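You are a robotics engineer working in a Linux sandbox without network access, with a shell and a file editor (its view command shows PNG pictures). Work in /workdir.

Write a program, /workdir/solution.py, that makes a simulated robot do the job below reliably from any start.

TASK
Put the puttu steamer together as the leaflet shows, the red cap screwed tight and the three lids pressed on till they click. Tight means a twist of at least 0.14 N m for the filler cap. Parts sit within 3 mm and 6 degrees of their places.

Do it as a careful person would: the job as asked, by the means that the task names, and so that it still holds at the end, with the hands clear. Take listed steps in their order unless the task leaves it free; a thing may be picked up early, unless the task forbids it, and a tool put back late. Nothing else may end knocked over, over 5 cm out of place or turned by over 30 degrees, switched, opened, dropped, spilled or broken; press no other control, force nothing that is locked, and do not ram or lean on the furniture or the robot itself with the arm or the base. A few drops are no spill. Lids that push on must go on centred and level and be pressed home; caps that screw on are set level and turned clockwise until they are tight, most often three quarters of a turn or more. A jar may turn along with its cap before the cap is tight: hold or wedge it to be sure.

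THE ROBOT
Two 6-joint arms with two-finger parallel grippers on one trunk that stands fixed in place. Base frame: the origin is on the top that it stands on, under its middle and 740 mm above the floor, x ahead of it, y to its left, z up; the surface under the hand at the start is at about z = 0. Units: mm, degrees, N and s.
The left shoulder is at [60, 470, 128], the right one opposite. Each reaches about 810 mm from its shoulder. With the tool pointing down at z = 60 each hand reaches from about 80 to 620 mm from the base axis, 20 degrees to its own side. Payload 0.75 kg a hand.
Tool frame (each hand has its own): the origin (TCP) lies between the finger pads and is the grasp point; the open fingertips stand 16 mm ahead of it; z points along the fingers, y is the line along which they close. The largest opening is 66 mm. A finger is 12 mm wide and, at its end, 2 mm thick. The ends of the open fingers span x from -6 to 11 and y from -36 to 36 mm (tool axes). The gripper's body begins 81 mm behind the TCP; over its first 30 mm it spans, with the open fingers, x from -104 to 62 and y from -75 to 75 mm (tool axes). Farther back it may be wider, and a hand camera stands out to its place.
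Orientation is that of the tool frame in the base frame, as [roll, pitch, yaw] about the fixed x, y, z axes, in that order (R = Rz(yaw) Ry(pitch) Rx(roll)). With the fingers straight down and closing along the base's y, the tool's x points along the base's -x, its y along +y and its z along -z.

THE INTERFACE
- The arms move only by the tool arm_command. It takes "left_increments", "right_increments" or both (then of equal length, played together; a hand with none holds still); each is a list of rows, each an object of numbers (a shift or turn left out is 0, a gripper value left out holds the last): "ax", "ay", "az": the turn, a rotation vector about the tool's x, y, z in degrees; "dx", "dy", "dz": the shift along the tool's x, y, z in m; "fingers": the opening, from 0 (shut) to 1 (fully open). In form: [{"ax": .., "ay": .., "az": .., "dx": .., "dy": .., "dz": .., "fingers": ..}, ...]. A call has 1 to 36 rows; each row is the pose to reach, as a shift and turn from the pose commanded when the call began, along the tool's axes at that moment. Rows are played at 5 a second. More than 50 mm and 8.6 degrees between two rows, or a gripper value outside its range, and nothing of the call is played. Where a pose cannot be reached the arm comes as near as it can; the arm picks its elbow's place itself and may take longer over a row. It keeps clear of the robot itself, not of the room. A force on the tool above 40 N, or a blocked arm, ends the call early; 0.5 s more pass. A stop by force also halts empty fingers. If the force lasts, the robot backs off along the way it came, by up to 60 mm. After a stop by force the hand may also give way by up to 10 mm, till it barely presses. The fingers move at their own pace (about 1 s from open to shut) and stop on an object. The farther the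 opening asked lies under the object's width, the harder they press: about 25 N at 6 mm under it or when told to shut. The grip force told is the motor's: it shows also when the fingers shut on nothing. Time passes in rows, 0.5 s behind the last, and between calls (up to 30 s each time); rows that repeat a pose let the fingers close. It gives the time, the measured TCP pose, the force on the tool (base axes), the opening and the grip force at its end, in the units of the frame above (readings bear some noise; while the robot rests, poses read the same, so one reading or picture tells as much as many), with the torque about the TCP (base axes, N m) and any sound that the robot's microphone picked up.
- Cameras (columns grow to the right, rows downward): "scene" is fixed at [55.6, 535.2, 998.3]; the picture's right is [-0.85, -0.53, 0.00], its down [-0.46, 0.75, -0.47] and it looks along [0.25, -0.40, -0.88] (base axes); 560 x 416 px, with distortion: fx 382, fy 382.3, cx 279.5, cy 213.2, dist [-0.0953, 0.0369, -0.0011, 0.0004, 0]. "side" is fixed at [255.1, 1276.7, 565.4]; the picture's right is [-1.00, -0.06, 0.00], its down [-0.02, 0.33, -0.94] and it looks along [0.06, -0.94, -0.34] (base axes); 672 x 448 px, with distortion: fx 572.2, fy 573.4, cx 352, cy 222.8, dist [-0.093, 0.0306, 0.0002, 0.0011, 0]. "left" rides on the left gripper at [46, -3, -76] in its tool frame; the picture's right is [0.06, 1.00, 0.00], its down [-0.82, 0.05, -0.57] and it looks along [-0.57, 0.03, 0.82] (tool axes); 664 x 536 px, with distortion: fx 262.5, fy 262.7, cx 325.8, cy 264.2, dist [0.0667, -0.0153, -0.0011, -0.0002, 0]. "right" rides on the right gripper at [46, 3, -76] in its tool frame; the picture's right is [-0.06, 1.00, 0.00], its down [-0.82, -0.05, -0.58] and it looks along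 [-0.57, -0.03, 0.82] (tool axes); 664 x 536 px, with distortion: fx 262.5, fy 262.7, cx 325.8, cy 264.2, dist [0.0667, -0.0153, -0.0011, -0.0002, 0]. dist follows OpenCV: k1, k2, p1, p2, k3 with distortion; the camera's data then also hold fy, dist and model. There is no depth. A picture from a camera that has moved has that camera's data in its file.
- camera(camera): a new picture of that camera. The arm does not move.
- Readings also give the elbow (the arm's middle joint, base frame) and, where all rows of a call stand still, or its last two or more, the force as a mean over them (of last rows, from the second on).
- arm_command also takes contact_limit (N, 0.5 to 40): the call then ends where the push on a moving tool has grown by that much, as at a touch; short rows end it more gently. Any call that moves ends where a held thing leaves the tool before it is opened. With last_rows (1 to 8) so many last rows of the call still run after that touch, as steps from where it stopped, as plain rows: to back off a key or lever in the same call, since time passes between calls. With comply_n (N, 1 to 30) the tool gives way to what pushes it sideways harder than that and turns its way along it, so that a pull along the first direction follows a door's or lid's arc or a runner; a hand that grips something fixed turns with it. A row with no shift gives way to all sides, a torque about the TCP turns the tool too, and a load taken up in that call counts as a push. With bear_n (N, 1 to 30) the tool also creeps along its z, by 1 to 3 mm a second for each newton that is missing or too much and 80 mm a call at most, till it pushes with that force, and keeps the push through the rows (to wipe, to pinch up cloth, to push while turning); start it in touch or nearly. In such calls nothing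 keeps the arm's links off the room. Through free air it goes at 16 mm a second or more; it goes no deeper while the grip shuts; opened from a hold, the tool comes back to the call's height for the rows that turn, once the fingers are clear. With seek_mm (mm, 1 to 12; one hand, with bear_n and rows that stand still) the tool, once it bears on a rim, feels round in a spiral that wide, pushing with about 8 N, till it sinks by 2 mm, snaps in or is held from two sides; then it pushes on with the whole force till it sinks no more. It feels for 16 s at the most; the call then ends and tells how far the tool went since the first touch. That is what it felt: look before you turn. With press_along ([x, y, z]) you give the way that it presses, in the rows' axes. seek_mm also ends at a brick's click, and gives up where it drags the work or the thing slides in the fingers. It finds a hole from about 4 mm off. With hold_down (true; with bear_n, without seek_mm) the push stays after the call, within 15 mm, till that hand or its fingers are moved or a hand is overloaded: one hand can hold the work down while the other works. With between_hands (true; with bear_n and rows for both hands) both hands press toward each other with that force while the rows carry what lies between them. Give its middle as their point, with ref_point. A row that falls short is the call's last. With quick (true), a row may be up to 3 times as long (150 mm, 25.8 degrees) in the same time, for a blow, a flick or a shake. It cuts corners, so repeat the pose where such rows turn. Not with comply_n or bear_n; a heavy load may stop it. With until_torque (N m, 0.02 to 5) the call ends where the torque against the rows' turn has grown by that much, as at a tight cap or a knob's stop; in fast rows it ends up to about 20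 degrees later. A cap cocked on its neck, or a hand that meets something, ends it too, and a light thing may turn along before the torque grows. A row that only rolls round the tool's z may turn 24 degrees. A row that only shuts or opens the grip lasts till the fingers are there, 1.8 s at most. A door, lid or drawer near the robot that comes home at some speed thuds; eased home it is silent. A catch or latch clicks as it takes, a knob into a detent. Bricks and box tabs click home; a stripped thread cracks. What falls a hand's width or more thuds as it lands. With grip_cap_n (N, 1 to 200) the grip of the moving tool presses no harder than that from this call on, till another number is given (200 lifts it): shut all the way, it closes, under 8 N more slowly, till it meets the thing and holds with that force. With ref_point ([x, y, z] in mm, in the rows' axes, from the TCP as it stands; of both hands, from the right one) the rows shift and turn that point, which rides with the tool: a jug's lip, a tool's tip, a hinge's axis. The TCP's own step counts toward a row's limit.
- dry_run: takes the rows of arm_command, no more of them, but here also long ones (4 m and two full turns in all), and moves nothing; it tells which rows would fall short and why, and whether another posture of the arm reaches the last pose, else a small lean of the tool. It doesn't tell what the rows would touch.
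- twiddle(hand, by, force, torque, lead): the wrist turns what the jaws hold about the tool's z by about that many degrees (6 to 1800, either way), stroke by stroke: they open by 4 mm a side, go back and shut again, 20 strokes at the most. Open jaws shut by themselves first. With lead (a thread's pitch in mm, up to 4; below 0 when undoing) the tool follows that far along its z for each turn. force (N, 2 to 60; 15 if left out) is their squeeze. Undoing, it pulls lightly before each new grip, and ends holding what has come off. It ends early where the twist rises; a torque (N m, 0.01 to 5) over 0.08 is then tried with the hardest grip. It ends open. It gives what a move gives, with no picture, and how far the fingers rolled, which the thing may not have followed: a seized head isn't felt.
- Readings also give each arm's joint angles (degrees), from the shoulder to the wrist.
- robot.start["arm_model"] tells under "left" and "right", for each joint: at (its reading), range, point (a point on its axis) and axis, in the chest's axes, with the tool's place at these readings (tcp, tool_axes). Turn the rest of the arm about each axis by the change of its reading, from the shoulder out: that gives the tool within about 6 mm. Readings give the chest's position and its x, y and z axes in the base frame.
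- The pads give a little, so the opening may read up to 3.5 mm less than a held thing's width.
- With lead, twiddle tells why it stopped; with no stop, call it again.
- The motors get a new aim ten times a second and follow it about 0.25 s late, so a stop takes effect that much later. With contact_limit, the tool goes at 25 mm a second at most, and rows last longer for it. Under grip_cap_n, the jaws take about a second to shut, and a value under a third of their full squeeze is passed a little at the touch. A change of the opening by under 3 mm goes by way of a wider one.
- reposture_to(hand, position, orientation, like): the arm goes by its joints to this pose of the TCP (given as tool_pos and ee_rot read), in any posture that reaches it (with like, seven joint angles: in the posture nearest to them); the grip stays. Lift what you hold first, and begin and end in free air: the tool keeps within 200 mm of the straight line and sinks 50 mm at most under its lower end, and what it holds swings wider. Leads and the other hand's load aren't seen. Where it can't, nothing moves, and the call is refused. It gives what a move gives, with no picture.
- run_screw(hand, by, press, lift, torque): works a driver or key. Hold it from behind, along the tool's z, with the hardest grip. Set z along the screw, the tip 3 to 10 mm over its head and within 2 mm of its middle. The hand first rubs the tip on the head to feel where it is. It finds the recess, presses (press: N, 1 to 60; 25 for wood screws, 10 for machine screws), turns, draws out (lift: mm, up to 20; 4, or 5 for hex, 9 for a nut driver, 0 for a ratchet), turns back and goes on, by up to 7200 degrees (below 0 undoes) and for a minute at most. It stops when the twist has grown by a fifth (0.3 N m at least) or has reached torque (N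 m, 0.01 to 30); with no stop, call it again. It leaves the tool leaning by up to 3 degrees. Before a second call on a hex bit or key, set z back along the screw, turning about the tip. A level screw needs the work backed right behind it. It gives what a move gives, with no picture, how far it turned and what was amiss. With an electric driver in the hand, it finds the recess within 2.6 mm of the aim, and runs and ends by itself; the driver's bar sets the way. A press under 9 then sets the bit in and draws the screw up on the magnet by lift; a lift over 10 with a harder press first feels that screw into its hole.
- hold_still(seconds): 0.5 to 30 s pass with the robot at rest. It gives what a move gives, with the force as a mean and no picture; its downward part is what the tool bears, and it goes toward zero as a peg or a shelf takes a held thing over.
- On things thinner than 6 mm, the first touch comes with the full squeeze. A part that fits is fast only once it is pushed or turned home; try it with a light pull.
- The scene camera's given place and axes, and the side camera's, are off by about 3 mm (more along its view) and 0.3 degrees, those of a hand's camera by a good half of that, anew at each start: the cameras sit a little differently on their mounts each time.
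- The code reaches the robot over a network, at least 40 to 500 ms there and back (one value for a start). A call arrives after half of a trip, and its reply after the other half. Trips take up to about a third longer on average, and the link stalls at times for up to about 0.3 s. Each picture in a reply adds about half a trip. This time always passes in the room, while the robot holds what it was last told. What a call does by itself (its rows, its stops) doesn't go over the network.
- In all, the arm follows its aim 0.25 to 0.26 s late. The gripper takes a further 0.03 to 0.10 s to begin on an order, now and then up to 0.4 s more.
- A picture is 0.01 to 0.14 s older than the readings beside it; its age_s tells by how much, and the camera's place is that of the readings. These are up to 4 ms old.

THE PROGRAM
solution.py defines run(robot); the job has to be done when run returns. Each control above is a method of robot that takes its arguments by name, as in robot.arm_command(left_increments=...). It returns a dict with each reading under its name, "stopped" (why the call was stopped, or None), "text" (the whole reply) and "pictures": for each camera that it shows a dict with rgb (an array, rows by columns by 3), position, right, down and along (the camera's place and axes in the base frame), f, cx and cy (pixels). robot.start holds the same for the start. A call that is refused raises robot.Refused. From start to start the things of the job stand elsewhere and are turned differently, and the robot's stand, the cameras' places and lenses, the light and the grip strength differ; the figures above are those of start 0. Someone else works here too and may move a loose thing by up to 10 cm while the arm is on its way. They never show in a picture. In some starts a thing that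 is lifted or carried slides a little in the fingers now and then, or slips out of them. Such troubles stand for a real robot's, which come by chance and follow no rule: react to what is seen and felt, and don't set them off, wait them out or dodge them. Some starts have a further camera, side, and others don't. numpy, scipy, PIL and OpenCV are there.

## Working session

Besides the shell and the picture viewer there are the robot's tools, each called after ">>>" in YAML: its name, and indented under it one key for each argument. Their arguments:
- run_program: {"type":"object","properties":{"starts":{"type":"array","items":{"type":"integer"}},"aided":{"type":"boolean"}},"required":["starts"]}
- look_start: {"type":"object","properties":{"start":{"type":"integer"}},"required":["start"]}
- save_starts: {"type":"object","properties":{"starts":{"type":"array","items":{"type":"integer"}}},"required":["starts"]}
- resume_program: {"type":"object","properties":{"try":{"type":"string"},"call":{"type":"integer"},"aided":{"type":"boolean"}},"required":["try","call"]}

Start 0 reads:
clock: 0.0
left_tool_pos: [311.1, 168.5, 247.8]
left_ee_rot: [179.1, -0.8, 179.8]
left_ft_force: [0.2, -0.3, 0.0]
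left_ft_torque: [-0.02, 0.02, 0.03]
left_opening: 66.1
left_finger_force: 0.1
left_joint angles: [50.2, 7.5, 0.0, 76.8, 0.1, 96.9, 49.9]
left_elbow: [122.9, 395.0, 418.1]
right_tool_pos: [338.2, -96.5, 246.2]
right_ee_rot: [-179.0, -0.8, -179.5]
right_ft_force: [0.9, 0.0, 0.5]
right_ft_torque: [0.02, 0.01, -0.03]
right_opening: 66.1
right_finger_force: 0.1
right_joint angles: [53.3, 24.5, 0.0, 52.1, 0.1, 104.7, 52.8]
right_elbow: [166.9, -327.1, 376.0]
chest position: [0.0, 0.1, 128.0]
chest axes: [[1.0, 0.0004, 0.0], [-0.0004, 1.0, 0.0], [0.0, 0.0, 1.0]]
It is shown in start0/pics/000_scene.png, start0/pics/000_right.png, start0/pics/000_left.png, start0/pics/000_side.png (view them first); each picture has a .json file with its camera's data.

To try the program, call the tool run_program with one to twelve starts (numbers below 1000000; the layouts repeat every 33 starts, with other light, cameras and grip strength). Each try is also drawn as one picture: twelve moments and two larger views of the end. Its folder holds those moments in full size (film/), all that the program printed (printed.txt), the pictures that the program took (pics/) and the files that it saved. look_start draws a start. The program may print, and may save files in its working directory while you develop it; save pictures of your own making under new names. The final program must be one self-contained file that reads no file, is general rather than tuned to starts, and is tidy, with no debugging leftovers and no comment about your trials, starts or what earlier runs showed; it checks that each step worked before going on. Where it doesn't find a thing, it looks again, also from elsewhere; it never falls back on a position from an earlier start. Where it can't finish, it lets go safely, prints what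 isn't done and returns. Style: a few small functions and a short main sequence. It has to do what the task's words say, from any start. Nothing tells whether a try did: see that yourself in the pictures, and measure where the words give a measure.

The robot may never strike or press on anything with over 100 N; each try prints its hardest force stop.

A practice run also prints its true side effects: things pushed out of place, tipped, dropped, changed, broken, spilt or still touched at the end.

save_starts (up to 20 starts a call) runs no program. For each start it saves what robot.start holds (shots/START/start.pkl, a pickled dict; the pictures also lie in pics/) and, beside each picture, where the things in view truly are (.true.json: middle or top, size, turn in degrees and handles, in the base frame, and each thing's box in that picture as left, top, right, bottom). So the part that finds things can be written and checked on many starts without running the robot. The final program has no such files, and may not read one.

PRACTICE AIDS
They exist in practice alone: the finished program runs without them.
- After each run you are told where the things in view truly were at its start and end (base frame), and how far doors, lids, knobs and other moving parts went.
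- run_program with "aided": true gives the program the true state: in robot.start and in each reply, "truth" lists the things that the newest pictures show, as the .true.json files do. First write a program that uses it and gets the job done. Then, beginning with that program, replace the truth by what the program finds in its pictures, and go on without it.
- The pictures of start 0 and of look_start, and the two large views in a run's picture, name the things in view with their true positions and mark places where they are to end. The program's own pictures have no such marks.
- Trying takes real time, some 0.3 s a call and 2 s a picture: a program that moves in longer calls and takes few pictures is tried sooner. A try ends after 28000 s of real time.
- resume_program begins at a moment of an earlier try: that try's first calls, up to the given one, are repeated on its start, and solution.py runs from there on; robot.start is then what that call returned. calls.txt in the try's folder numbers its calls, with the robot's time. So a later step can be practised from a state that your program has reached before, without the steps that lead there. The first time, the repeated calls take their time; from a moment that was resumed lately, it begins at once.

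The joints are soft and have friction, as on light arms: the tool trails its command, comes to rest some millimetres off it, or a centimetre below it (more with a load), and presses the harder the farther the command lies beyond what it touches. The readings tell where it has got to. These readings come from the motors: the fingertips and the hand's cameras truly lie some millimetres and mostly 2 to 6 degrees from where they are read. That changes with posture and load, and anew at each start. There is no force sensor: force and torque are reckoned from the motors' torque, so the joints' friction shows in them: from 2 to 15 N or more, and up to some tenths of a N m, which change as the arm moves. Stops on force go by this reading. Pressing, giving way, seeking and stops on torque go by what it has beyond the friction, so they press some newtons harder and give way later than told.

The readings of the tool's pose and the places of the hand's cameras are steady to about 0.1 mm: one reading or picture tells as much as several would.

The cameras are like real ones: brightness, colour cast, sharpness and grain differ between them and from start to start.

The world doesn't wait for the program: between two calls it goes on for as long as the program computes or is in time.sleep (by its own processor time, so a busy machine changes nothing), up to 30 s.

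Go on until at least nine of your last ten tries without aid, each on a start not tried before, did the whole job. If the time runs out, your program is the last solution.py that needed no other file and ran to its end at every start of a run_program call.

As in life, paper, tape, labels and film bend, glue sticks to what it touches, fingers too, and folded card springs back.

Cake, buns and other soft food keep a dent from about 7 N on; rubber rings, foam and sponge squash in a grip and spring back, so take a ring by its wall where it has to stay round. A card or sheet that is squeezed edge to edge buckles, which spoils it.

```bash
cd /workdir; ls -laR . | head -50; nproc; free -g; python3 -c "import numpy, scipy, cv2, PIL; print(numpy.__version__, scipy.__version__, cv2.__version__, PIL.__version__)"; for f in start0/pics/*.json; do echo $f; cat $f; echo; done
```

```text
.:
total 16
drwxr-xr-x  4 agent agent 4096 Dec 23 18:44 .
drwxr-xr-x 22 root  root  4096 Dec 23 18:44 ..
drwxr-xr-x  2 agent agent 4096 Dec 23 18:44 pics
drwxr-xr-x  3 agent agent 4096 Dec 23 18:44 start0

./pics:
total 8
drwxr-xr-x 2 agent agent 4096 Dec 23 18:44 .
drwxr-xr-x 4 agent agent 4096 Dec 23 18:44 ..

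./start0:
total 12
drwxr-xr-x 3 agent agent 4096 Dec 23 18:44 .
drwxr-xr-x 4 agent agent 4096 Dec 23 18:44 ..
drwxr-xr-x 2 agent agent 4096 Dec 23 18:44 pics

./start0/pics:
total 1672
drwxr-xr-x 2 agent agent   4096 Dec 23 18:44 .
drwxr-xr-x 3 agent agent   4096 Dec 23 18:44 ..
-rw-r--r-- 1 agent agent    274 Jan  1  1970 000_left.json
-rw-r--r-- 1 agent agent 489285 Jan  1  1970 000_left.png
-rw-r--r-- 1 agent agent    276 Jan  1  1970 000_right.json
-rw-r--r-- 1 agent agent 450539 Jan  1  1970 000_right.png
-rw-r--r-- 1 agent agent    272 Jan  1  1970 000_scene.json
-rw-r--r-- 1 agent agent 293849 Jan  1  1970 000_scene.png
-rw-r--r-- 1 agent agent    271 Jan  1  1970 000_side.json
-rw-r--r-- 1 agent agent 447903 Jan  1  1970 000_side.png
2
               total        used        free      shared  buff/cache   available
Mem:               3           0           3           0           0           3
Swap:              0           0           0
2.3.5 1.16.1 4.12.0 12.3.0
start0/pics/000_left.json
{"position": [265.8, 165.0, 324.2], "right": [-0.0565, 0.9983, 0.0159], "down": [0.8242, 0.0376, 0.5649], "along": [0.5633, 0.0451, -0.825], "f": 262.5, "cx": 325.8, "cy": 264.2, "fy": 262.7, "dist": [0.0667, -0.0153, -0.0011, -0.0002, 0], "model": "radial", "age_s": 0.044}
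start0/pics/000_right.json
{"position": [292.6, -93.1, 323.2], "right": [0.0502, 0.9985, -0.0189], "down": [0.8244, -0.0307, 0.5651], "along": [0.5638, -0.044, -0.8248], "f": 262.5, "cx": 325.8, "cy": 264.2, "fy": 262.7, "dist": [0.0667, -0.0153, -0.0011, -0.0002, 0], "model": "radial", "age_s": 0.039}
start0/pics/000_scene.json
{"position": [55.6, 535.2, 998.3], "right": [-0.8507, -0.5257, 0.0], "down": [-0.4647, 0.752, -0.4675], "along": [0.2458, -0.3977, -0.884], "f": 382.0, "cx": 279.5, "cy": 213.2, "fy": 382.3, "dist": [-0.0953, 0.0369, -0.0011, 0.0004, 0], "model": "radial", "age_s": 0.096}
start0/pics/000_side.json
{"position": [255.1, 1276.7, 565.4], "right": [-0.9982, -0.0597, 0.0], "down": [-0.02, 0.3344, -0.9422], "along": [0.0563, -0.9405, -0.335], "f": 572.2, "cx": 352.0, "cy": 222.8, "fy": 573.4, "dist": [-0.093, 0.0306, 0.0002, 0.0011, 0], "model": "radial", "age_s": 0.057}
```

View /workdir/start0/pics/000_scene.png

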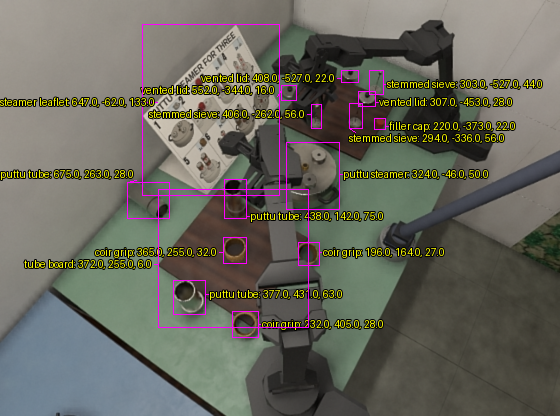

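View /workdir/start0/pics/000_right.png

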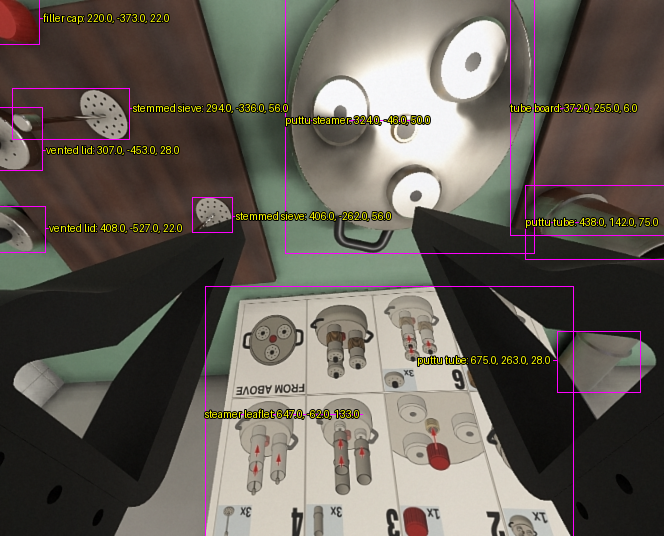

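View /workdir/start0/pics/000_left.png

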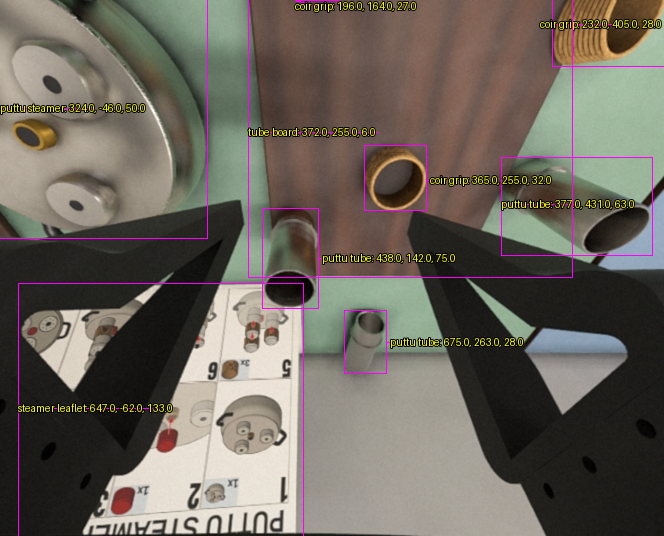

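View /workdir/start0/pics/000_side.png

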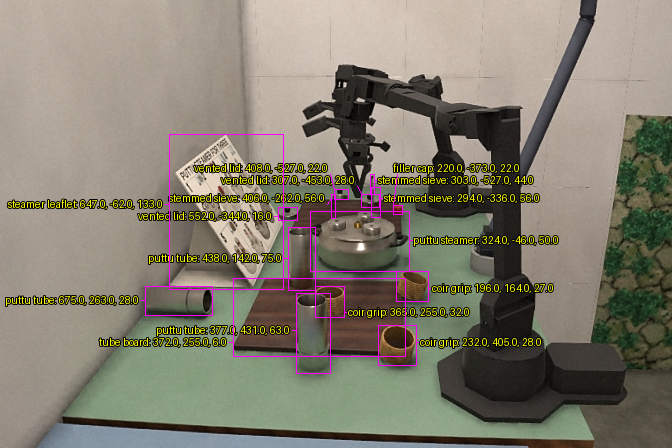

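>>> save_starts:
  starts: [0,1,2,3,4,5,6,7,8,9,10,11,12,13,14,15,16,17,18,19]

```text
shots/0: start.pkl, pics/000_scene.true.json, pics/000_right.true.json, pics/000_left.true.json, pics/000_side.true.json
shots/1: start.pkl, pics/000_scene.true.json, pics/000_right.true.json, pics/000_left.true.json, pics/000_side.true.json
shots/2: start.pkl, pics/000_scene.true.json, pics/000_right.true.json, pics/000_left.true.json, pics/000_side.true.json
shots/3: start.pkl, pics/000_scene.true.json, pics/000_right.true.json, pics/000_left.true.json, pics/000_side.true.json
shots/4: start.pkl, pics/000_scene.true.json, pics/000_right.true.json, pics/000_left.true.json, pics/000_side.true.json
shots/5: start.pkl, pics/000_scene.true.json, pics/000_right.true.json, pics/000_left.true.json, pics/000_side.true.json
shots/6: start.pkl, pics/000_scene.true.json, pics/000_right.true.json, pics/000_left.true.json, pics/000_side.true.json
shots/7: start.pkl, pics/000_scene.true.json, pics/000_right.true.json, pics/000_left.true.json, pics/000_side.true.json
shots/8: start.pkl, pics/000_scene.true.json, pics/000_right.true.json, pics/000_left.true.json, pics/000_side.true.json
shots/9: start.pkl, pics/000_scene.true.json, pics/000_right.true.json, pics/000_left.true.json, pics/000_side.true.json
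shots/10: start.pkl, pics/000_scene.true.json, pics/000_right.true.json, pics/000_left.true.json, pics/000_side.true.json
shots/11: start.pkl, pics/000_scene.true.json, pics/000_right.true.json, pics/000_left.true.json, pics/000_side.true.json
shots/12: start.pkl, pics/000_scene.true.json, pics/000_right.true.json, pics/000_left.true.json, pics/000_side.true.json
shots/13: start.pkl, pics/000_scene.true.json, pics/000_right.true.json, pics/000_left.true.json, pics/000_side.true.json
shots/14: start.pkl, pics/000_scene.true.json, pics/000_right.true.json, pics/000_left.true.json, pics/000_side.true.json
shots/15: start.pkl, pics/000_scene.true.json, pics/000_right.true.json, pics/000_left.true.json, pics/000_side.true.json
shots/16: start.pkl, pics/000_scene.true.json, pics/000_right.true.json, pics/000_left.true.json, pics/000_side.true.json
shots/17: start.pkl, pics/000_scene.true.json, pics/000_right.true.json, pics/000_left.true.json, pics/000_side.true.json
shots/18: start.pkl, pics/000_scene.true.json, pics/000_right.true.json, pics/000_left.true.json, pics/000_side.true.json
shots/19: start.pkl, pics/000_scene.true.json, pics/000_right.true.json, pics/000_left.true.json, pics/000_side.true.json
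```

>>> save_starts:
  starts: [20,21,22,23,24,25,26,27,28,29,30,31,32,33,34,35,36,37,38,39]

```text
shots/20: start.pkl, pics/000_scene.true.json, pics/000_right.true.json, pics/000_left.true.json, pics/000_side.true.json
shots/21: start.pkl, pics/000_scene.true.json, pics/000_right.true.json, pics/000_left.true.json, pics/000_side.true.json
shots/22: start.pkl, pics/000_scene.true.json, pics/000_right.true.json, pics/000_left.true.json, pics/000_side.true.json
shots/23: start.pkl, pics/000_scene.true.json, pics/000_right.true.json, pics/000_left.true.json, pics/000_side.true.json
shots/24: start.pkl, pics/000_scene.true.json, pics/000_right.true.json, pics/000_left.true.json, pics/000_side.true.json
shots/25: start.pkl, pics/000_scene.true.json, pics/000_right.true.json, pics/000_left.true.json, pics/000_side.true.json
shots/26: start.pkl, pics/000_scene.true.json, pics/000_right.true.json, pics/000_left.true.json, pics/000_side.true.json
shots/27: start.pkl, pics/000_scene.true.json, pics/000_right.true.json, pics/000_left.true.json, pics/000_side.true.json
shots/28: start.pkl, pics/000_scene.true.json, pics/000_right.true.json, pics/000_left.true.json, pics/000_side.true.json
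shots/29: start.pkl, pics/000_scene.true.json, pics/000_right.true.json, pics/000_left.true.json, pics/000_side.true.json
shots/30: start.pkl, pics/000_scene.true.json, pics/000_right.true.json, pics/000_left.true.json, pics/000_side.true.json
shots/31: start.pkl, pics/000_scene.true.json, pics/000_right.true.json, pics/000_left.true.json, pics/000_side.true.json
shots/32: start.pkl, pics/000_scene.true.json, pics/000_right.true.json, pics/000_left.true.json, pics/000_side.true.json
shots/33: start.pkl, pics/000_scene.true.json, pics/000_right.true.json, pics/000_left.true.json, pics/000_side.true.json
shots/34: start.pkl, pics/000_scene.true.json, pics/000_right.true.json, pics/000_left.true.json, pics/000_side.true.json
shots/35: start.pkl, pics/000_scene.true.json, pics/000_right.true.json, pics/000_left.true.json, pics/000_side.true.json
shots/36: start.pkl, pics/000_scene.true.json, pics/000_right.true.json, pics/000_left.true.json, pics/000_side.true.json
shots/37: start.pkl, pics/000_scene.true.json, pics/000_right.true.json, pics/000_left.true.json, pics/000_side.true.json
shots/38: start.pkl, pics/000_scene.true.json, pics/000_right.true.json, pics/000_left.true.json, pics/000_side.true.json
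shots/39: start.pkl, pics/000_scene.true.json, pics/000_right.true.json, pics/000_left.true.json, pics/000_side.true.json
```

```bash
cd /workdir; ls -R shots/0; cat shots/0/pics/000_scene.true.json; python3 -c "
import pickle
s=pickle.load(open('shots/0/start.pkl','rb'))
for k,v in s.items():
    if k=='pictures':
        for c,p in v.items():
            print(c,{a:(b if a!='rgb' else b.shape) for a,b in p.items()})
    else: print(k,':',v)
"
```

```text
shots/0:
pics
start.pkl

shots/0/pics:
000_left.json
000_left.png
000_left.true.json
000_right.json
000_right.png
000_right.true.json
000_scene.json
000_scene.png
000_scene.true.json
000_side.json
000_side.png
000_side.true.json
{"time_s": 0.0, "things": [{"name": "puttu steamer", "centre": [324.0, -46.0, 50.0], "size": [260.0, 199.0, 100.0], "yaw": 162.0, "tilt": 0, "foot_top_z": [0.0, 100.0], "box": [286, 142, 339, 209]}, {"name": "puttu tube", "centre": [377.0, 431.0, 63.0], "size": [58.0, 58.0, 125.0], "yaw": 50.0, "tilt": 0, "foot_top_z": [0.0, 125.0], "box": [173, 280, 205, 314]}, {"name": "stemmed sieve", "centre": [294.0, -336.0, 56.0], "size": [43.0, 43.0, 88.0], "yaw": -153.0, "tilt": 0, "foot_top_z": [12.0, 100.0], "box": [349, 103, 362, 128]}, {"name": "coir grip", "centre": [232.0, 405.0, 28.0], "size": [60.0, 60.0, 40.0], "yaw": -43.0, "tilt": 17, "foot_top_z": [-2.0, 58.0], "box": [232, 311, 258, 337]}, {"name": "puttu tube", "centre": [438.0, 142.0, 75.0], "size": [58.0, 58.0, 125.0], "yaw": -165.0, "tilt": 0, "foot_top_z": [12.0, 137.0], "box": [224, 179, 246, 218]}, {"name": "stemmed sieve", "centre": [303.0, -527.0, 44.0], "size": [43.0, 43.0, 88.0], "yaw": -105.0, "tilt": 0, "foot_top_z": [0.0, 88.0], "box": [369, 70, 383, 94]}, {"name": "coir grip", "centre": [365.0, 255.0, 32.0], "size": [60.0,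 60.0, 40.0], "yaw": -70.0, "tilt": 0, "foot_top_z": [12.0, 52.0], "box": [223, 237, 246, 263]}, {"name": "puttu tube", "centre": [675.0, 263.0, 28.0], "size": [58.0, 58.0, 125.0], "yaw": -92.0, "tilt": 92, "foot_top_z": [-15.0, 71.0], "box": [127, 182, 169, 218]}, {"name": "stemmed sieve", "centre": [406.0, -262.0, 56.0], "size": [43.0, 43.0, 88.0], "yaw": 156.0, "tilt": 0, "foot_top_z": [12.0, 100.0], "box": [311, 104, 321, 128]}, {"name": "coir grip", "centre": [196.0, 164.0, 27.0], "size": [60.0, 60.0, 40.0], "yaw": 34.0, "tilt": 15, "foot_top_z": [-3.0, 57.0], "box": [298, 242, 319, 265]}, {"name": "filler cap", "centre": [220.0, -373.0, 22.0], "size": [30.0, 30.0, 19.0], "yaw": 179.0, "tilt": 0, "foot_top_z": [12.0, 31.0], "box": [374, 118, 385, 129]}, {"name": "vented lid", "centre": [307.0, -453.0, 28.0], "size": [58.0, 58.0, 31.0], "yaw": -95.0, "tilt": 0, "foot_top_z": [12.0, 43.0], "box": [358, 91, 375, 106]}, {"name": "vented lid", "centre": [552.0, -344.0, 16.0], "size": [58.0, 58.0, 31.0], "yaw": -149.0, "tilt": 0, "foot_top_z": [0.0, 31.0], "box": [281, 85, 296, 100]}, {"name": "vented lid", "centre": [408.0, -527.0, 22.0], "size": [58.0, 58.0, 31.0], "yaw": 39.0, "tilt": 13, "foot_top_z": [-3.0, 46.0], "box": [341, 70, 358, 82]}, {"name": "tube board", "centre": [372.0, 255.0, 6.0], "size": [290.0, 310.0, 12.0], "yaw": -90.0, "tilt": 0, "foot_top_z": [0.0, 12.0], "box": [158, 189, 308, 327]}, {"name": "steamer leaflet", "centre": [647.0, -62.0, 133.0], "size": [420.0, 193.0, 265.0], "yaw": -89.0, "tilt": 0, "foot_top_z": [0.0, 265.0], "box": [142, 24, 279, 195]}]}stopped : None
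text : clock: 0.0
left_tool_pos: [311.1, 168.5, 247.8]
left_ee_rot: [179.1, -0.8, 179.8]
left_ft_force: [0.2, -0.3, 0.0]
left_ft_torque: [-0.02, 0.02, 0.03]
left_opening: 66.1
left_finger_force: 0.1
left_joint angles: [50.2, 7.5, 0.0, 76.8, 0.1, 96.9, 49.9]
left_elbow: [122.9, 395.0, 418.1]
right_tool_pos: [338.2, -96.5, 246.2]
right_ee_rot: [-179.0, -0.8, -179.5]
right_ft_force: [0.9, 0.0, 0.5]
right_ft_torque: [0.02, 0.01, -0.03]
right_opening: 66.1
right_finger_force: 0.1
right_joint angles: [53.3, 24.5, 0.0, 52.1, 0.1, 104.7, 52.8]
right_elbow: [166.9, -327.1, 376.0]
chest position: [0.0, 0.1, 128.0]
chest axes: [[1.0, 0.0004, 0.0], [-0.0004, 1.0, 0.0], [0.0, 0.0, 1.0]]
clock : 0.0
left_tool_pos : [311.1, 168.5, 247.8]
left_ee_rot : [179.1, -0.8, 179.8]
left_ft_force : [0.2, -0.3, 0.0]
left_ft_torque : [-0.02, 0.02, 0.03]
left_opening : 66.1
left_finger_force : 0.1
left_joint angles : [50.2, 7.5, 0.0, 76.8, 0.1, 96.9, 49.9]
left_elbow : [122.9, 395.0, 418.1]
right_tool_pos : [338.2, -96.5, 246.2]
right_ee_rot : [-179.0, -0.8, -179.5]
right_ft_force : [0.9, 0.0, 0.5]
right_ft_torque : [0.02, 0.01, -0.03]
right_opening : 66.1
right_finger_force : 0.1
right_joint angles : [53.3, 24.5, 0.0, 52.1, 0.1, 104.7, 52.8]
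right_elbow : [166.9, -327.1, 376.0]
chest position : [0.0, 0.1, 128.0]
chest axes : [[1.0, 0.0004, 0.0], [-0.0004, 1.0, 0.0], [0.0, 0.0, 1.0]]
scene {'position': array([ 55.6, 535.2, 998.3]), 'right': array([-0.8507, -0.5257,  0.    ]), 'down': array([-0.4647,  0.752 , -0.4675]), 'along': array([ 0.2458, -0.3977, -0.884 ]), 'f': 382.0, 'cx': 279.5, 'cy': 213.2, 'fy': 382.3, 'dist': array([-0.0953,  0.0369, -0.0011,  0.0004,  0.    ]), 'model': 'radial', 'age_s': 0.096, 'rgb': (416, 560, 3)}
right {'position': array([292.6, -93.1, 323.2]), 'right': array([ 0.0502,  0.9985, -0.0189]), 'down': array([ 0.8244, -0.0307,  0.5651]), 'along': array([ 0.5638, -0.044 , -0.8248]), 'f': 262.5, 'cx': 325.8, 'cy': 264.2, 'fy': 262.7, 'dist': array([ 0.0667, -0.0153, -0.0011, -0.0002,  0.    ]), 'model': 'radial', 'age_s': 0.039, 'rgb': (536, 664, 3)}
left {'position': array([265.8, 165. , 324.2]), 'right': array([-0.0565,  0.9983,  0.0159]), 'down': array([0.8242, 0.0376, 0.5649]), 'along': array([ 0.5633,  0.0451, -0.825 ]), 'f': 262.5, 'cx': 325.8, 'cy': 264.2, 'fy': 262.7, 'dist': array([ 0.0667, -0.0153, -0.0011, -0.0002,  0.    ]), 'model': 'radial', 'age_s': 0.044, 'rgb': (536, 664, 3)}
side {'position': array([ 255.1, 1276.7,  565.4]), 'right': array([-0.9982, -0.0597,  0.    ]), 'down': array([-0.02  ,  0.3344, -0.9422]), 'along': array([ 0.0563, -0.9405, -0.335 ]), 'f': 572.2, 'cx': 352.0, 'cy': 222.8, 'fy': 573.4, 'dist': array([-0.093 ,  0.0306,  0.0002,  0.0011,  0.    ]), 'model': 'radial', 'age_s': 0.057, 'rgb': (448, 672, 3)}
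arm_model : {'left': {'at': [50.17, 7.51, 0.0, 76.82, 0.06, 96.92, 49.88], 'range': [[-175.0, 175.0], [-104.0, 70.0], [0.0, 0.0], [2.0, 178.0], [-175.0, 175.0], [-105.0, 126.0], [-175.0, 175.0]], 'point': [[60.0, 470.0, -48.0], [60.0, 470.0, 0.0], [60.0, 470.0, 0.0], [122.9, 394.6, 289.7], [250.4, 241.7, 309.5], [314.1, 165.3, 319.4], [312.6, 167.0, 214.6]], 'axis': [[0.0, 0.0, -1.0], [0.7679, 0.6405, 0.0], [0.0, 0.0, 0.0], [0.7679, 0.6405, 0.0], [-0.6374, 0.7642, -0.0989], [0.768, 0.6404, -0.0011], [0.0148, -0.016, 0.9998]], 'slides': [False, False, False, False, False, False, False], 'tcp': [311.3, 168.5, 119.7], 'tool_axes': [[-0.9999, 0.0043, 0.014], [0.0045, 0.9999, 0.0159], [-0.014, 0.016, -0.9998]]}, 'right': {'at': [53.3, 24.47, 0.0, 52.11, 0.06, 104.73, 52.79], 'range': [[-175.0, 175.0], [-104.0, 70.0], [0.0, 0.0], [2.0, 178.0], [-175.0, 175.0], [-105.0, 126.0], [-175.0, 175.0]], 'point': [[60.0, -470.0, -48.0], [60.0, -470.0, 0.0], [60.0, -470.0, 0.0], [166.7, -326.9, 248.4], [283.0, -170.9, 294.8], [341.1, -93.0, 318.0], [339.6, -94.8, 213.3]], 'axis': [[0.0, 0.0, 1.0], [-0.8017, 0.5977, 0.0], [0.0, 0.0, 0.0], [-0.8017, 0.5977, 0.0], [0.5814, 0.7798, 0.2321], [-0.8019, 0.5975, 0.0011], [-0.0145, -0.0177, -0.9997]], 'slides': [False, False, False, False, False, False, False], 'tcp': [338.3, -96.5, 118.3], 'tool_axes': [[-0.9999, -0.0082, 0.0139], [-0.0085, 0.9998, -0.0175], [-0.0137, -0.0177, -0.9998]]}}
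```

```bash
cd /workdir; mkdir -p dev view; cat > dev/tab.py <<'E'
import json,pickle,sys
for s in range(40):
    T={}
    for c in ['scene','side','left','right']:
        try: d=json.load(open(f'shots/{s}/pics/000_{c}.true.json'))
        except: continue
        for t in d['things']:
            T[(t['name'],tuple(t['centre']))]=t
    st=pickle.load(open(f'shots/{s}/start.pkl','rb'))
    print('==',s,list(st['pictures']),st['left_tool_pos'],st['right_tool_pos'])
    by={}
    for (n,c),t in sorted(T.items()):
        by.setdefault(n,[]).append(f"({c[0]:.0f},{c[1]:.0f},{c[2]:.0f} y{t['yaw']:.0f} t{t['tilt']})")
    for n in by: print('  ',n,' '.join(by[n]))
E
python3 dev/tab.py | head -200
```

```text
== 0 ['scene', 'right', 'left', 'side'] [311.1, 168.5, 247.8] [338.2, -96.5, 246.2]
   coir grip (196,164,27 y34 t15) (232,405,28 y-43 t17) (365,255,32 y-70 t0)
   filler cap (220,-373,22 y179 t0)
   puttu steamer (324,-46,50 y162 t0)
   puttu tube (377,431,63 y50 t0) (438,142,75 y-165 t0) (675,263,28 y-92 t92)
   steamer leaflet (647,-62,133 y-89 t0)
   stemmed sieve (294,-336,56 y-153 t0) (303,-527,44 y-105 t0) (406,-262,56 y156 t0)
   tube board (372,255,6 y-90 t0)
   vented lid (307,-453,28 y-95 t0) (408,-527,22 y39 t13) (552,-344,16 y-149 t0)
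== 1 ['scene', 'right', 'left', 'side'] [305.9, 177.2, 246.4] [312.4, -163.6, 246.7]
   coir grip (178,50,20 y-131 t0) (264,215,32 y-5 t0) (386,385,20 y81 t0)
   filler cap (221,-317,22 y11 t0)
   puttu steamer (367,-94,50 y-93 t0)
   puttu tube (367,198,75 y-91 t0) (448,111,75 y-127 t0) (468,290,75 y63 t0)
   sieve board (371,-392,6 y-90 t0)
   steamer leaflet (647,-90,133 y-89 t0)
   stemmed sieve (333,-470,56 y-175 t0) (341,-559,44 y-42 t0)
   tube board (372,205,6 y-90 t0)
   vented lid (200,-219,16 y109 t0) (218,-396,28 y146 t0) (417,-422,28 y78 t0)
== 2 ['scene', 'right', 'left', 'side'] [248.3, 337.3, 372.9] [300.2, -469.9, 324.3]
   coir grip (314,532,20 y-147 t0) (319,334,32 y162 t0) (472,430,32 y-11 t0)
   filler cap (229,-77,10 y-81 t0)
   puttu steamer (397,52,50 y-90 t0)
   puttu tube (141,69,28 y-33 t92) (213,281,75 y35 t0) (434,253,75 y-45 t0)
   sieve board (372,-245,6 y-90 t0)
   stemmed sieve (396,-218,56 y47 t0) (469,-119,56 y-84 t0) (610,-264,13 y97 t100)
   tube board (357,349,6 y-90 t0)
   vented lid (170,-162,16 y-168 t0) (275,-160,28 y8 t0) (322,-405,23 y-16 t17)
== 3 ['scene', 'right', 'left', 'side'] [268.2, 109.7, 294.5] [304.2, -181.7, 297.0]
   coir grip (154,-41,20 y-176 t0) (157,127,28 y33 t16) (203,412,29 y52 t20)
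   filler cap (171,-329,22 y10 t0)
   puttu steamer (322,-45,50 y-90 t0)
   puttu tube (37,249,28 y84 t92) (402,273,75 y149 t0) (438,543,28 y-58 t92)
   sieve board (322,-345,6 y-90 t0)
   stemmed sieve (207,-435,56 y-14 t0) (220,-238,56 y-148 t0) (390,-238,56 y89 t0)
   tube board (322,255,6 y-90 t0)
   vented lid (305,-499,25 y105 t21) (438,-466,28 y96 t0) (440,-357,28 y-159 t0)
== 4 ['scene', 'right', 'left', 'side'] [402.0, 364.0, 274.4] [287.2, -17.6, 244.8]
   coir grip (164,183,20 y145 t0) (219,386,32 y164 t0) (420,459,20 y21 t0)
   filler cap (227,-396,22 y98 t0)
   puttu steamer (355,-29,50 y-95 t0)
   puttu tube (285,273,75 y44 t0) (472,367,75 y-85 t0) (488,271,75 y92 t0)
   steamer leaflet (643,51,133 y-89 t0)
   stemmed sieve (256,-454,56 y27 t0) (451,-334,56 y-55 t0) (593,-361,13 y99 t100)
   tube board (363,281,6 y-91 t0)
   vented lid (215,-284,28 y-178 t0) (417,-460,28 y83 t0) (541,-442,23 y-100 t16)
== 5 ['scene', 'right', 'left', 'side'] [288.2, 206.3, 309.4] [344.8, -69.2, 245.1]
   coir grip (219,328,32 y162 t0) (320,177,32 y-9 t0) (357,355,32 y170 t0)
   filler cap (217,-30,10 y-61 t0)
   puttu steamer (375,-41,50 y-93 t0)
   puttu tube (73,275,28 y89 t92) (449,313,75 y-142 t0) (479,210,75 y-133 t0)
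   steamer leaflet (644,-67,133 y-91 t0)
   stemmed sieve (335,-348,56 y52 t0) (420,-268,56 y-35 t0) (473,-535,44 y177 t0)
   tube board (367,269,6 y-91 t0)
   vented lid (192,-372,22 y97 t14) (388,-528,16 y-49 t0) (514,-324,28 y94 t0)
== 6 ['scene', 'right', 'left', 'side'] [289.0, 205.2, 302.7] [332.6, -118.3, 245.7]
   coir grip (145,49,20 y101 t0) (271,401,32 y-109 t0) (438,364,32 y-103 t0)
   filler cap (216,-380,22 y136 t0)
   puttu steamer (321,-30,50 y-89 t0)
   puttu tube (18,277,28 y-170 t92) (184,385,75 y163 t0) (193,171,75 y-55 t0)
   steamer leaflet (592,-45,133 y-90 t0)
   stemmed sieve (429,-532,44 y100 t0) (441,-432,56 y-93 t0) (458,-325,56 y-52 t0)
   tube board (306,274,6 y-94 t0)
   vented lid (145,-44,16 y-81 t0) (150,-201,22 y-118 t13) (275,-516,22 y-128 t13)
== 7 ['scene', 'right', 'left', 'side'] [351.6, 225.1, 247.3] [283.5, -614.6, 243.5]
   coir grip (231,186,32 y175 t0) (361,326,32 y-143 t0) (546,369,27 y180 t16)
   filler cap (224,-118,10 y69 t0)
   puttu steamer (383,-46,50 y-95 t0)
   puttu tube (230,52,63 y87 t0) (440,156,75 y-61 t0) (518,290,75 y-167 t0)
   sieve board (365,-354,6 y-92 t0)
   stemmed sieve (274,-385,56 y-153 t0) (347,-520,44 y27 t0) (352,-243,56 y-13 t0)
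   tube board (372,255,6 y-90 t0)
   vented lid (238,-257,28 y153 t0) (370,-379,28 y58 t0) (542,-362,22 y16 t14)
== 8 ['scene', 'right', 'left', 'side'] [316.1, 274.7, 312.4] [299.9, -469.7, 323.9]
   coir grip (207,382,32 y55 t0) (310,486,20 y88 t0) (466,222,32 y-1 t0)
   filler cap (501,-358,22 y-24 t0)
   puttu steamer (372,5,50 y-90 t0)
   puttu tube (221,91,63 y-16 t0) (363,375,75 y117 t0) (387,201,75 y-99 t0)
   sieve board (361,-287,6 y-90 t0)
   stemmed sieve (415,-246,56 y14 t0) (500,-455,44 y28 t0) (512,-281,56 y-170 t0)
   tube board (358,302,6 y-89 t0)
   vented lid (172,-312,16 y-166 t0) (266,-350,28 y-154 t0) (349,-440,25 y90 t22)
== 9 ['scene', 'right', 'left', 'side'] [319.1, 152.6, 246.6] [336.5, -106.6, 245.4]
   coir grip (236,389,20 y38 t0) (318,179,32 y-95 t0) (487,199,29 y-17 t21)
   filler cap (176,-327,22 y-4 t0)
   puttu steamer (315,-88,50 y-91 t0)
   puttu tube (139,81,63 y-135 t0) (357,395,63 y-1 t0) (380,286,75 y-41 t0)
   steamer leaflet (592,-95,133 y-90 t0)
   stemmed sieve (301,-307,56 y7 t0) (391,-578,44 y-131 t0) (399,-347,56 y112 t0)
   tube board (322,205,6 y-90 t0)
   vented lid (116,-133,16 y-143 t0) (204,-430,28 y81 t0) (490,-496,24 y4 t19)
== 10 ['scene', 'right', 'left', 'side'] [344.7, 236.6, 247.3] [344.5, -71.5, 244.9]
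   coir grip (295,217,32 y134 t0) (454,308,32 y-166 t0) (497,420,27 y-130 t16)
   filler cap (346,-196,22 y112 t0)
   puttu steamer (312,7,50 y-89 t0)
   puttu tube (255,316,75 y-162 t0) (303,432,75 y-117 t0) (395,490,63 y29 t0)
   steamer leaflet (598,22,133 y-91 t0)
   stemmed sieve (128,-265,44 y102 t0) (137,-354,44 y59 t0) (142,-197,44 y91 t0)
   tube board (322,305,6 y-90 t0)
   vented lid (260,-395,28 y-76 t0) (438,-287,28 y-33 t0) (457,-399,28 y10 t0)
== 11 ['scene', 'right', 'left', 'side'] [374.2, 378.1, 248.1] [348.3, -49.5, 245.1]
   coir grip (238,283,32 y-173 t0) (243,376,27 y-85 t15) (426,305,32 y95 t0)
   filler cap (366,-573,10 y124 t0)
   puttu steamer (317,-96,50 y-94 t0)
   puttu tube (173,172,75 y152 t0) (403,120,75 y-17 t0) (611,192,28 y-31 t92)
   steamer leaflet (592,-95,133 y-90 t0)
   stemmed sieve (139,-338,44 y-31 t0) (256,-320,56 y169 t0) (444,-573,44 y154 t0)
   tube board (320,208,6 y-91 t0)
   vented lid (113,-225,16 y53 t0) (283,-471,28 y122 t0) (410,-483,28 y156 t0)
== 12 ['scene', 'right', 'left', 'side'] [307.5, 175.3, 246.5] [273.5, -91.1, 286.6]
   coir grip (217,250,32 y6 t0) (270,129,32 y60 t0) (417,418,20 y-33 t0)
   filler cap (183,-118,10 y7 t0)
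   puttu steamer (400,-76,50 y-86 t0)
   puttu tube (295,310,75 y-78 t0) (363,119,75 y174 t0) (668,247,28 y-97 t92)
   steamer leaflet (642,-95,133 y-90 t0)
   stemmed sieve (176,-248,44 y7 t0) (277,-418,56 y87 t0) (499,-411,56 y-69 t0)
   tube board (362,230,6 y-87 t0)
   vented lid (226,-343,28 y172 t0) (326,-501,28 y-10 t0) (539,-495,24 y152 t19)
== 13 ['scene', 'right', 'left', 'side'] [305.1, 287.7, 337.0] [285.5, -28.0, 244.9]
   coir grip (234,393,32 y171 t0) (268,297,32 y-63 t0) (551,308,27 y91 t14)
   filler cap (393,-252,22 y162 t0)
   puttu steamer (372,55,50 y-90 t0)
   puttu tube (225,127,63 y104 t0) (353,286,75 y179 t0) (494,532,63 y100 t0)
   sieve board (361,-261,6 y-89 t0)
   stemmed sieve (319,-210,56 y142 t0) (411,-333,56 y153 t0) (591,-285,13 y-91 t100)
   tube board (372,355,6 y-90 t0)
   vented lid (176,-6,16 y164 t0) (179,-320,16 y-45 t0) (400,-434,21 y-15 t13)
== 14 ['scene', 'right', 'left', 'side'] [276.8, 314.5, 329.1] [300.1, -470.9, 323.3]
   coir grip (174,76,20 y85 t0) (275,453,32 y-38 t0) (407,511,29 y-29 t21)
   filler cap (176,-277,10 y-117 t0)
   puttu steamer (344,55,50 y-88 t0)
   puttu tube (94,335,28 y-88 t92) (320,257,75 y-47 t0) (552,653,28 y-5 t93)
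   sieve board (372,-245,6 y-90 t0)
   stemmed sieve (173,-192,44 y-126 t0) (188,-67,44 y133 t0) (509,3,44 y2 t0)
   tube board (372,355,6 y-90 t0)
   vented lid (371,-419,16 y-5 t0) (384,-291,28 y108 t0) (480,-298,28 y28 t0)
== 15 ['scene', 'right', 'left', 'side'] [287.2, 446.0, 347.3] [300.4, -470.9, 324.1]
   coir grip (285,483,32 y-169 t0) (386,367,32 y2 t0) (487,180,20 y173 t0)
   filler cap (183,-61,10 y146 t0)
   puttu steamer (268,85,50 y4 t0)
   puttu tube (234,248,75 y110 t0) (362,259,75 y17 t0) (405,459,75 y33 t0)
   sieve board (369,-272,6 y-89 t0)
   stemmed sieve (138,-346,13 y86 t100) (341,-447,44 y-46 t0) (613,-235,13 y-83 t100)
   tube board (372,355,6 y-90 t0)
   vented lid (174,-176,16 y-115 t0) (350,-353,28 y139 t0) (485,-381,28 y-46 t0)
== 16 ['scene', 'right', 'left', 'side'] [354.6, 288.0, 269.9] [300.4, -470.3, 324.5]
   coir grip (235,465,27 y103 t15) (423,495,20 y-127 t0) (452,190,32 y80 t0)
   filler cap (221,-399,22 y72 t0)
   puttu steamer (372,5,50 y-90 t0)
   puttu tube (68,263,28 y-120 t92) (231,342,75 y-105 t0) (495,285,75 y-40 t0)
   sieve board (364,-293,6 y-87 t0)
   stemmed sieve (425,-170,56 y176 t0) (473,-264,56 y-70 t0) (520,-356,56 y178 t0)
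   tube board (372,305,6 y-90 t0)
   vented lid (209,-204,28 y38 t0) (348,-461,22 y0 t14) (376,-351,28 y177 t0)
== 17 ['scene', 'right', 'left', 'side'] [349.7, 229.5, 246.9] [342.4, -85.1, 245.1]
   coir grip (167,36,20 y112 t0) (225,328,32 y-94 t0) (415,358,32 y-6 t0)
   filler cap (471,-387,22 y169 t0)
   puttu steamer (421,48,50 y-90 t0)
   puttu tube (53,112,28 y-32 t92) (358,532,63 y-38 t0) (452,530,63 y124 t0)
   sieve board (372,-245,6 y-90 t0)
   stemmed sieve (136,-172,13 y85 t100) (602,-329,13 y-139 t100) (612,-231,13 y-138 t100)
   tube board (353,345,6 y-90 t0)
   vented lid (260,-378,28 y-31 t0) (366,-426,16 y153 t0) (416,-248,28 y106 t0)
== 18 ['scene', 'right', 'left', 'side'] [335.0, 111.7, 246.2] [319.4, -149.5, 247.1]
   coir grip (258,326,32 y-116 t0) (286,90,32 y-2 t0) (546,206,27 y149 t16)
   filler cap (333,-315,22 y-41 t0)
   puttu steamer (343,-89,50 y-173 t0)
   puttu tube (283,190,75 y-96 t0) (395,102,75 y-5 t0) (409,477,28 y-180 t92)
   sieve board (372,-395,6 y-90 t0)
   stemmed sieve (212,-192,14 y-10 t101) (258,-517,56 y-78 t0) (469,-406,56 y-48 t0)
   tube board (372,205,6 y-90 t0)
   vented lid (315,-430,28 y167 t0) (441,-586,16 y115 t0) (479,-257,28 y-77 t0)
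== 19 ['scene', 'right', 'left', 'side'] [303.9, 181.2, 246.8] [336.4, -103.3, 245.7]
   coir grip (172,79,20 y-138 t0) (197,280,27 y-61 t15) (351,387,32 y145 t0)
   filler cap (515,-297,22 y-98 t0)
   puttu steamer (372,-45,50 y-90 t0)
   puttu tube (234,369,75 y-163 t0) (358,257,75 y-39 t0) (508,253,75 y39 t0)
   sieve board (372,-345,6 y-90 t0)
   stemmed sieve (192,-317,44 y40 t0) (269,-417,56 y-176 t0) (337,-414,56 y-21 t0)
   tube board (373,264,6 y-90 t0)
   vented lid (199,-235,23 y-65 t16) (221,-147,16 y90 t0) (439,-337,28 y167 t0)
== 20 ['scene', 'right', 'left', 'side'] [336.0, 248.6, 247.3] [347.0, -59.7, 244.7]
   coir grip (171,140,20 y-54 t0) (185,45,20 y-109 t0) (447,497,20 y61 t0)
   filler cap (418,-326,22 y31 t0)
   puttu steamer (372,5,50 y-90 t0)
   puttu tube (58,282,28 y-98 t92) (325,344,75 y-171 t0) (461,245,75 y-177 t0)
   sieve board (372,-295,6 y-90 t0)
   stemmed sieve (322,-328,56 y3 t0) (395,-393,56 y-172 t0) (445,-171,56 y-57 t0)
   tube board (359,299,6 y-89 t0)
   vented lid (186,-273,16 y-10 t0) (320,-204,28 y21 t0) (486,-462,22 y88 t14)
== 21 ['scene', 'right', 'left', 'side'] [335.7, 250.3, 247.6] [338.0, -97.8, 245.4]
   coir grip (184,149,27 y-56 t14) (226,319,32 y-6 t0) (337,357,32 y-178 t0)
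   filler cap (181,-126,10 y-166 t0)
   puttu steamer (352,-35,50 y-89 t0)
   puttu tube (408,156,75 y-165 t0) (490,276,75 y-105 t0) (498,396,75 y154 t0)
   steamer leaflet (647,-20,133 y-91 t0)
   stemmed sieve (352,-454,56 y75 t0) (393,-529,44 y104 t0) (445,-298,56 y-115 t0)
   tube board (360,279,6 y-92 t0)
   vented lid (173,-48,16 y55 t0) (188,-305,23 y98 t15) (255,-414,28 y-98 t0)
== 22 ['scene', 'right', 'left', 'side'] [383.3, 375.7, 248.1] [300.3, -470.2, 324.3]
```

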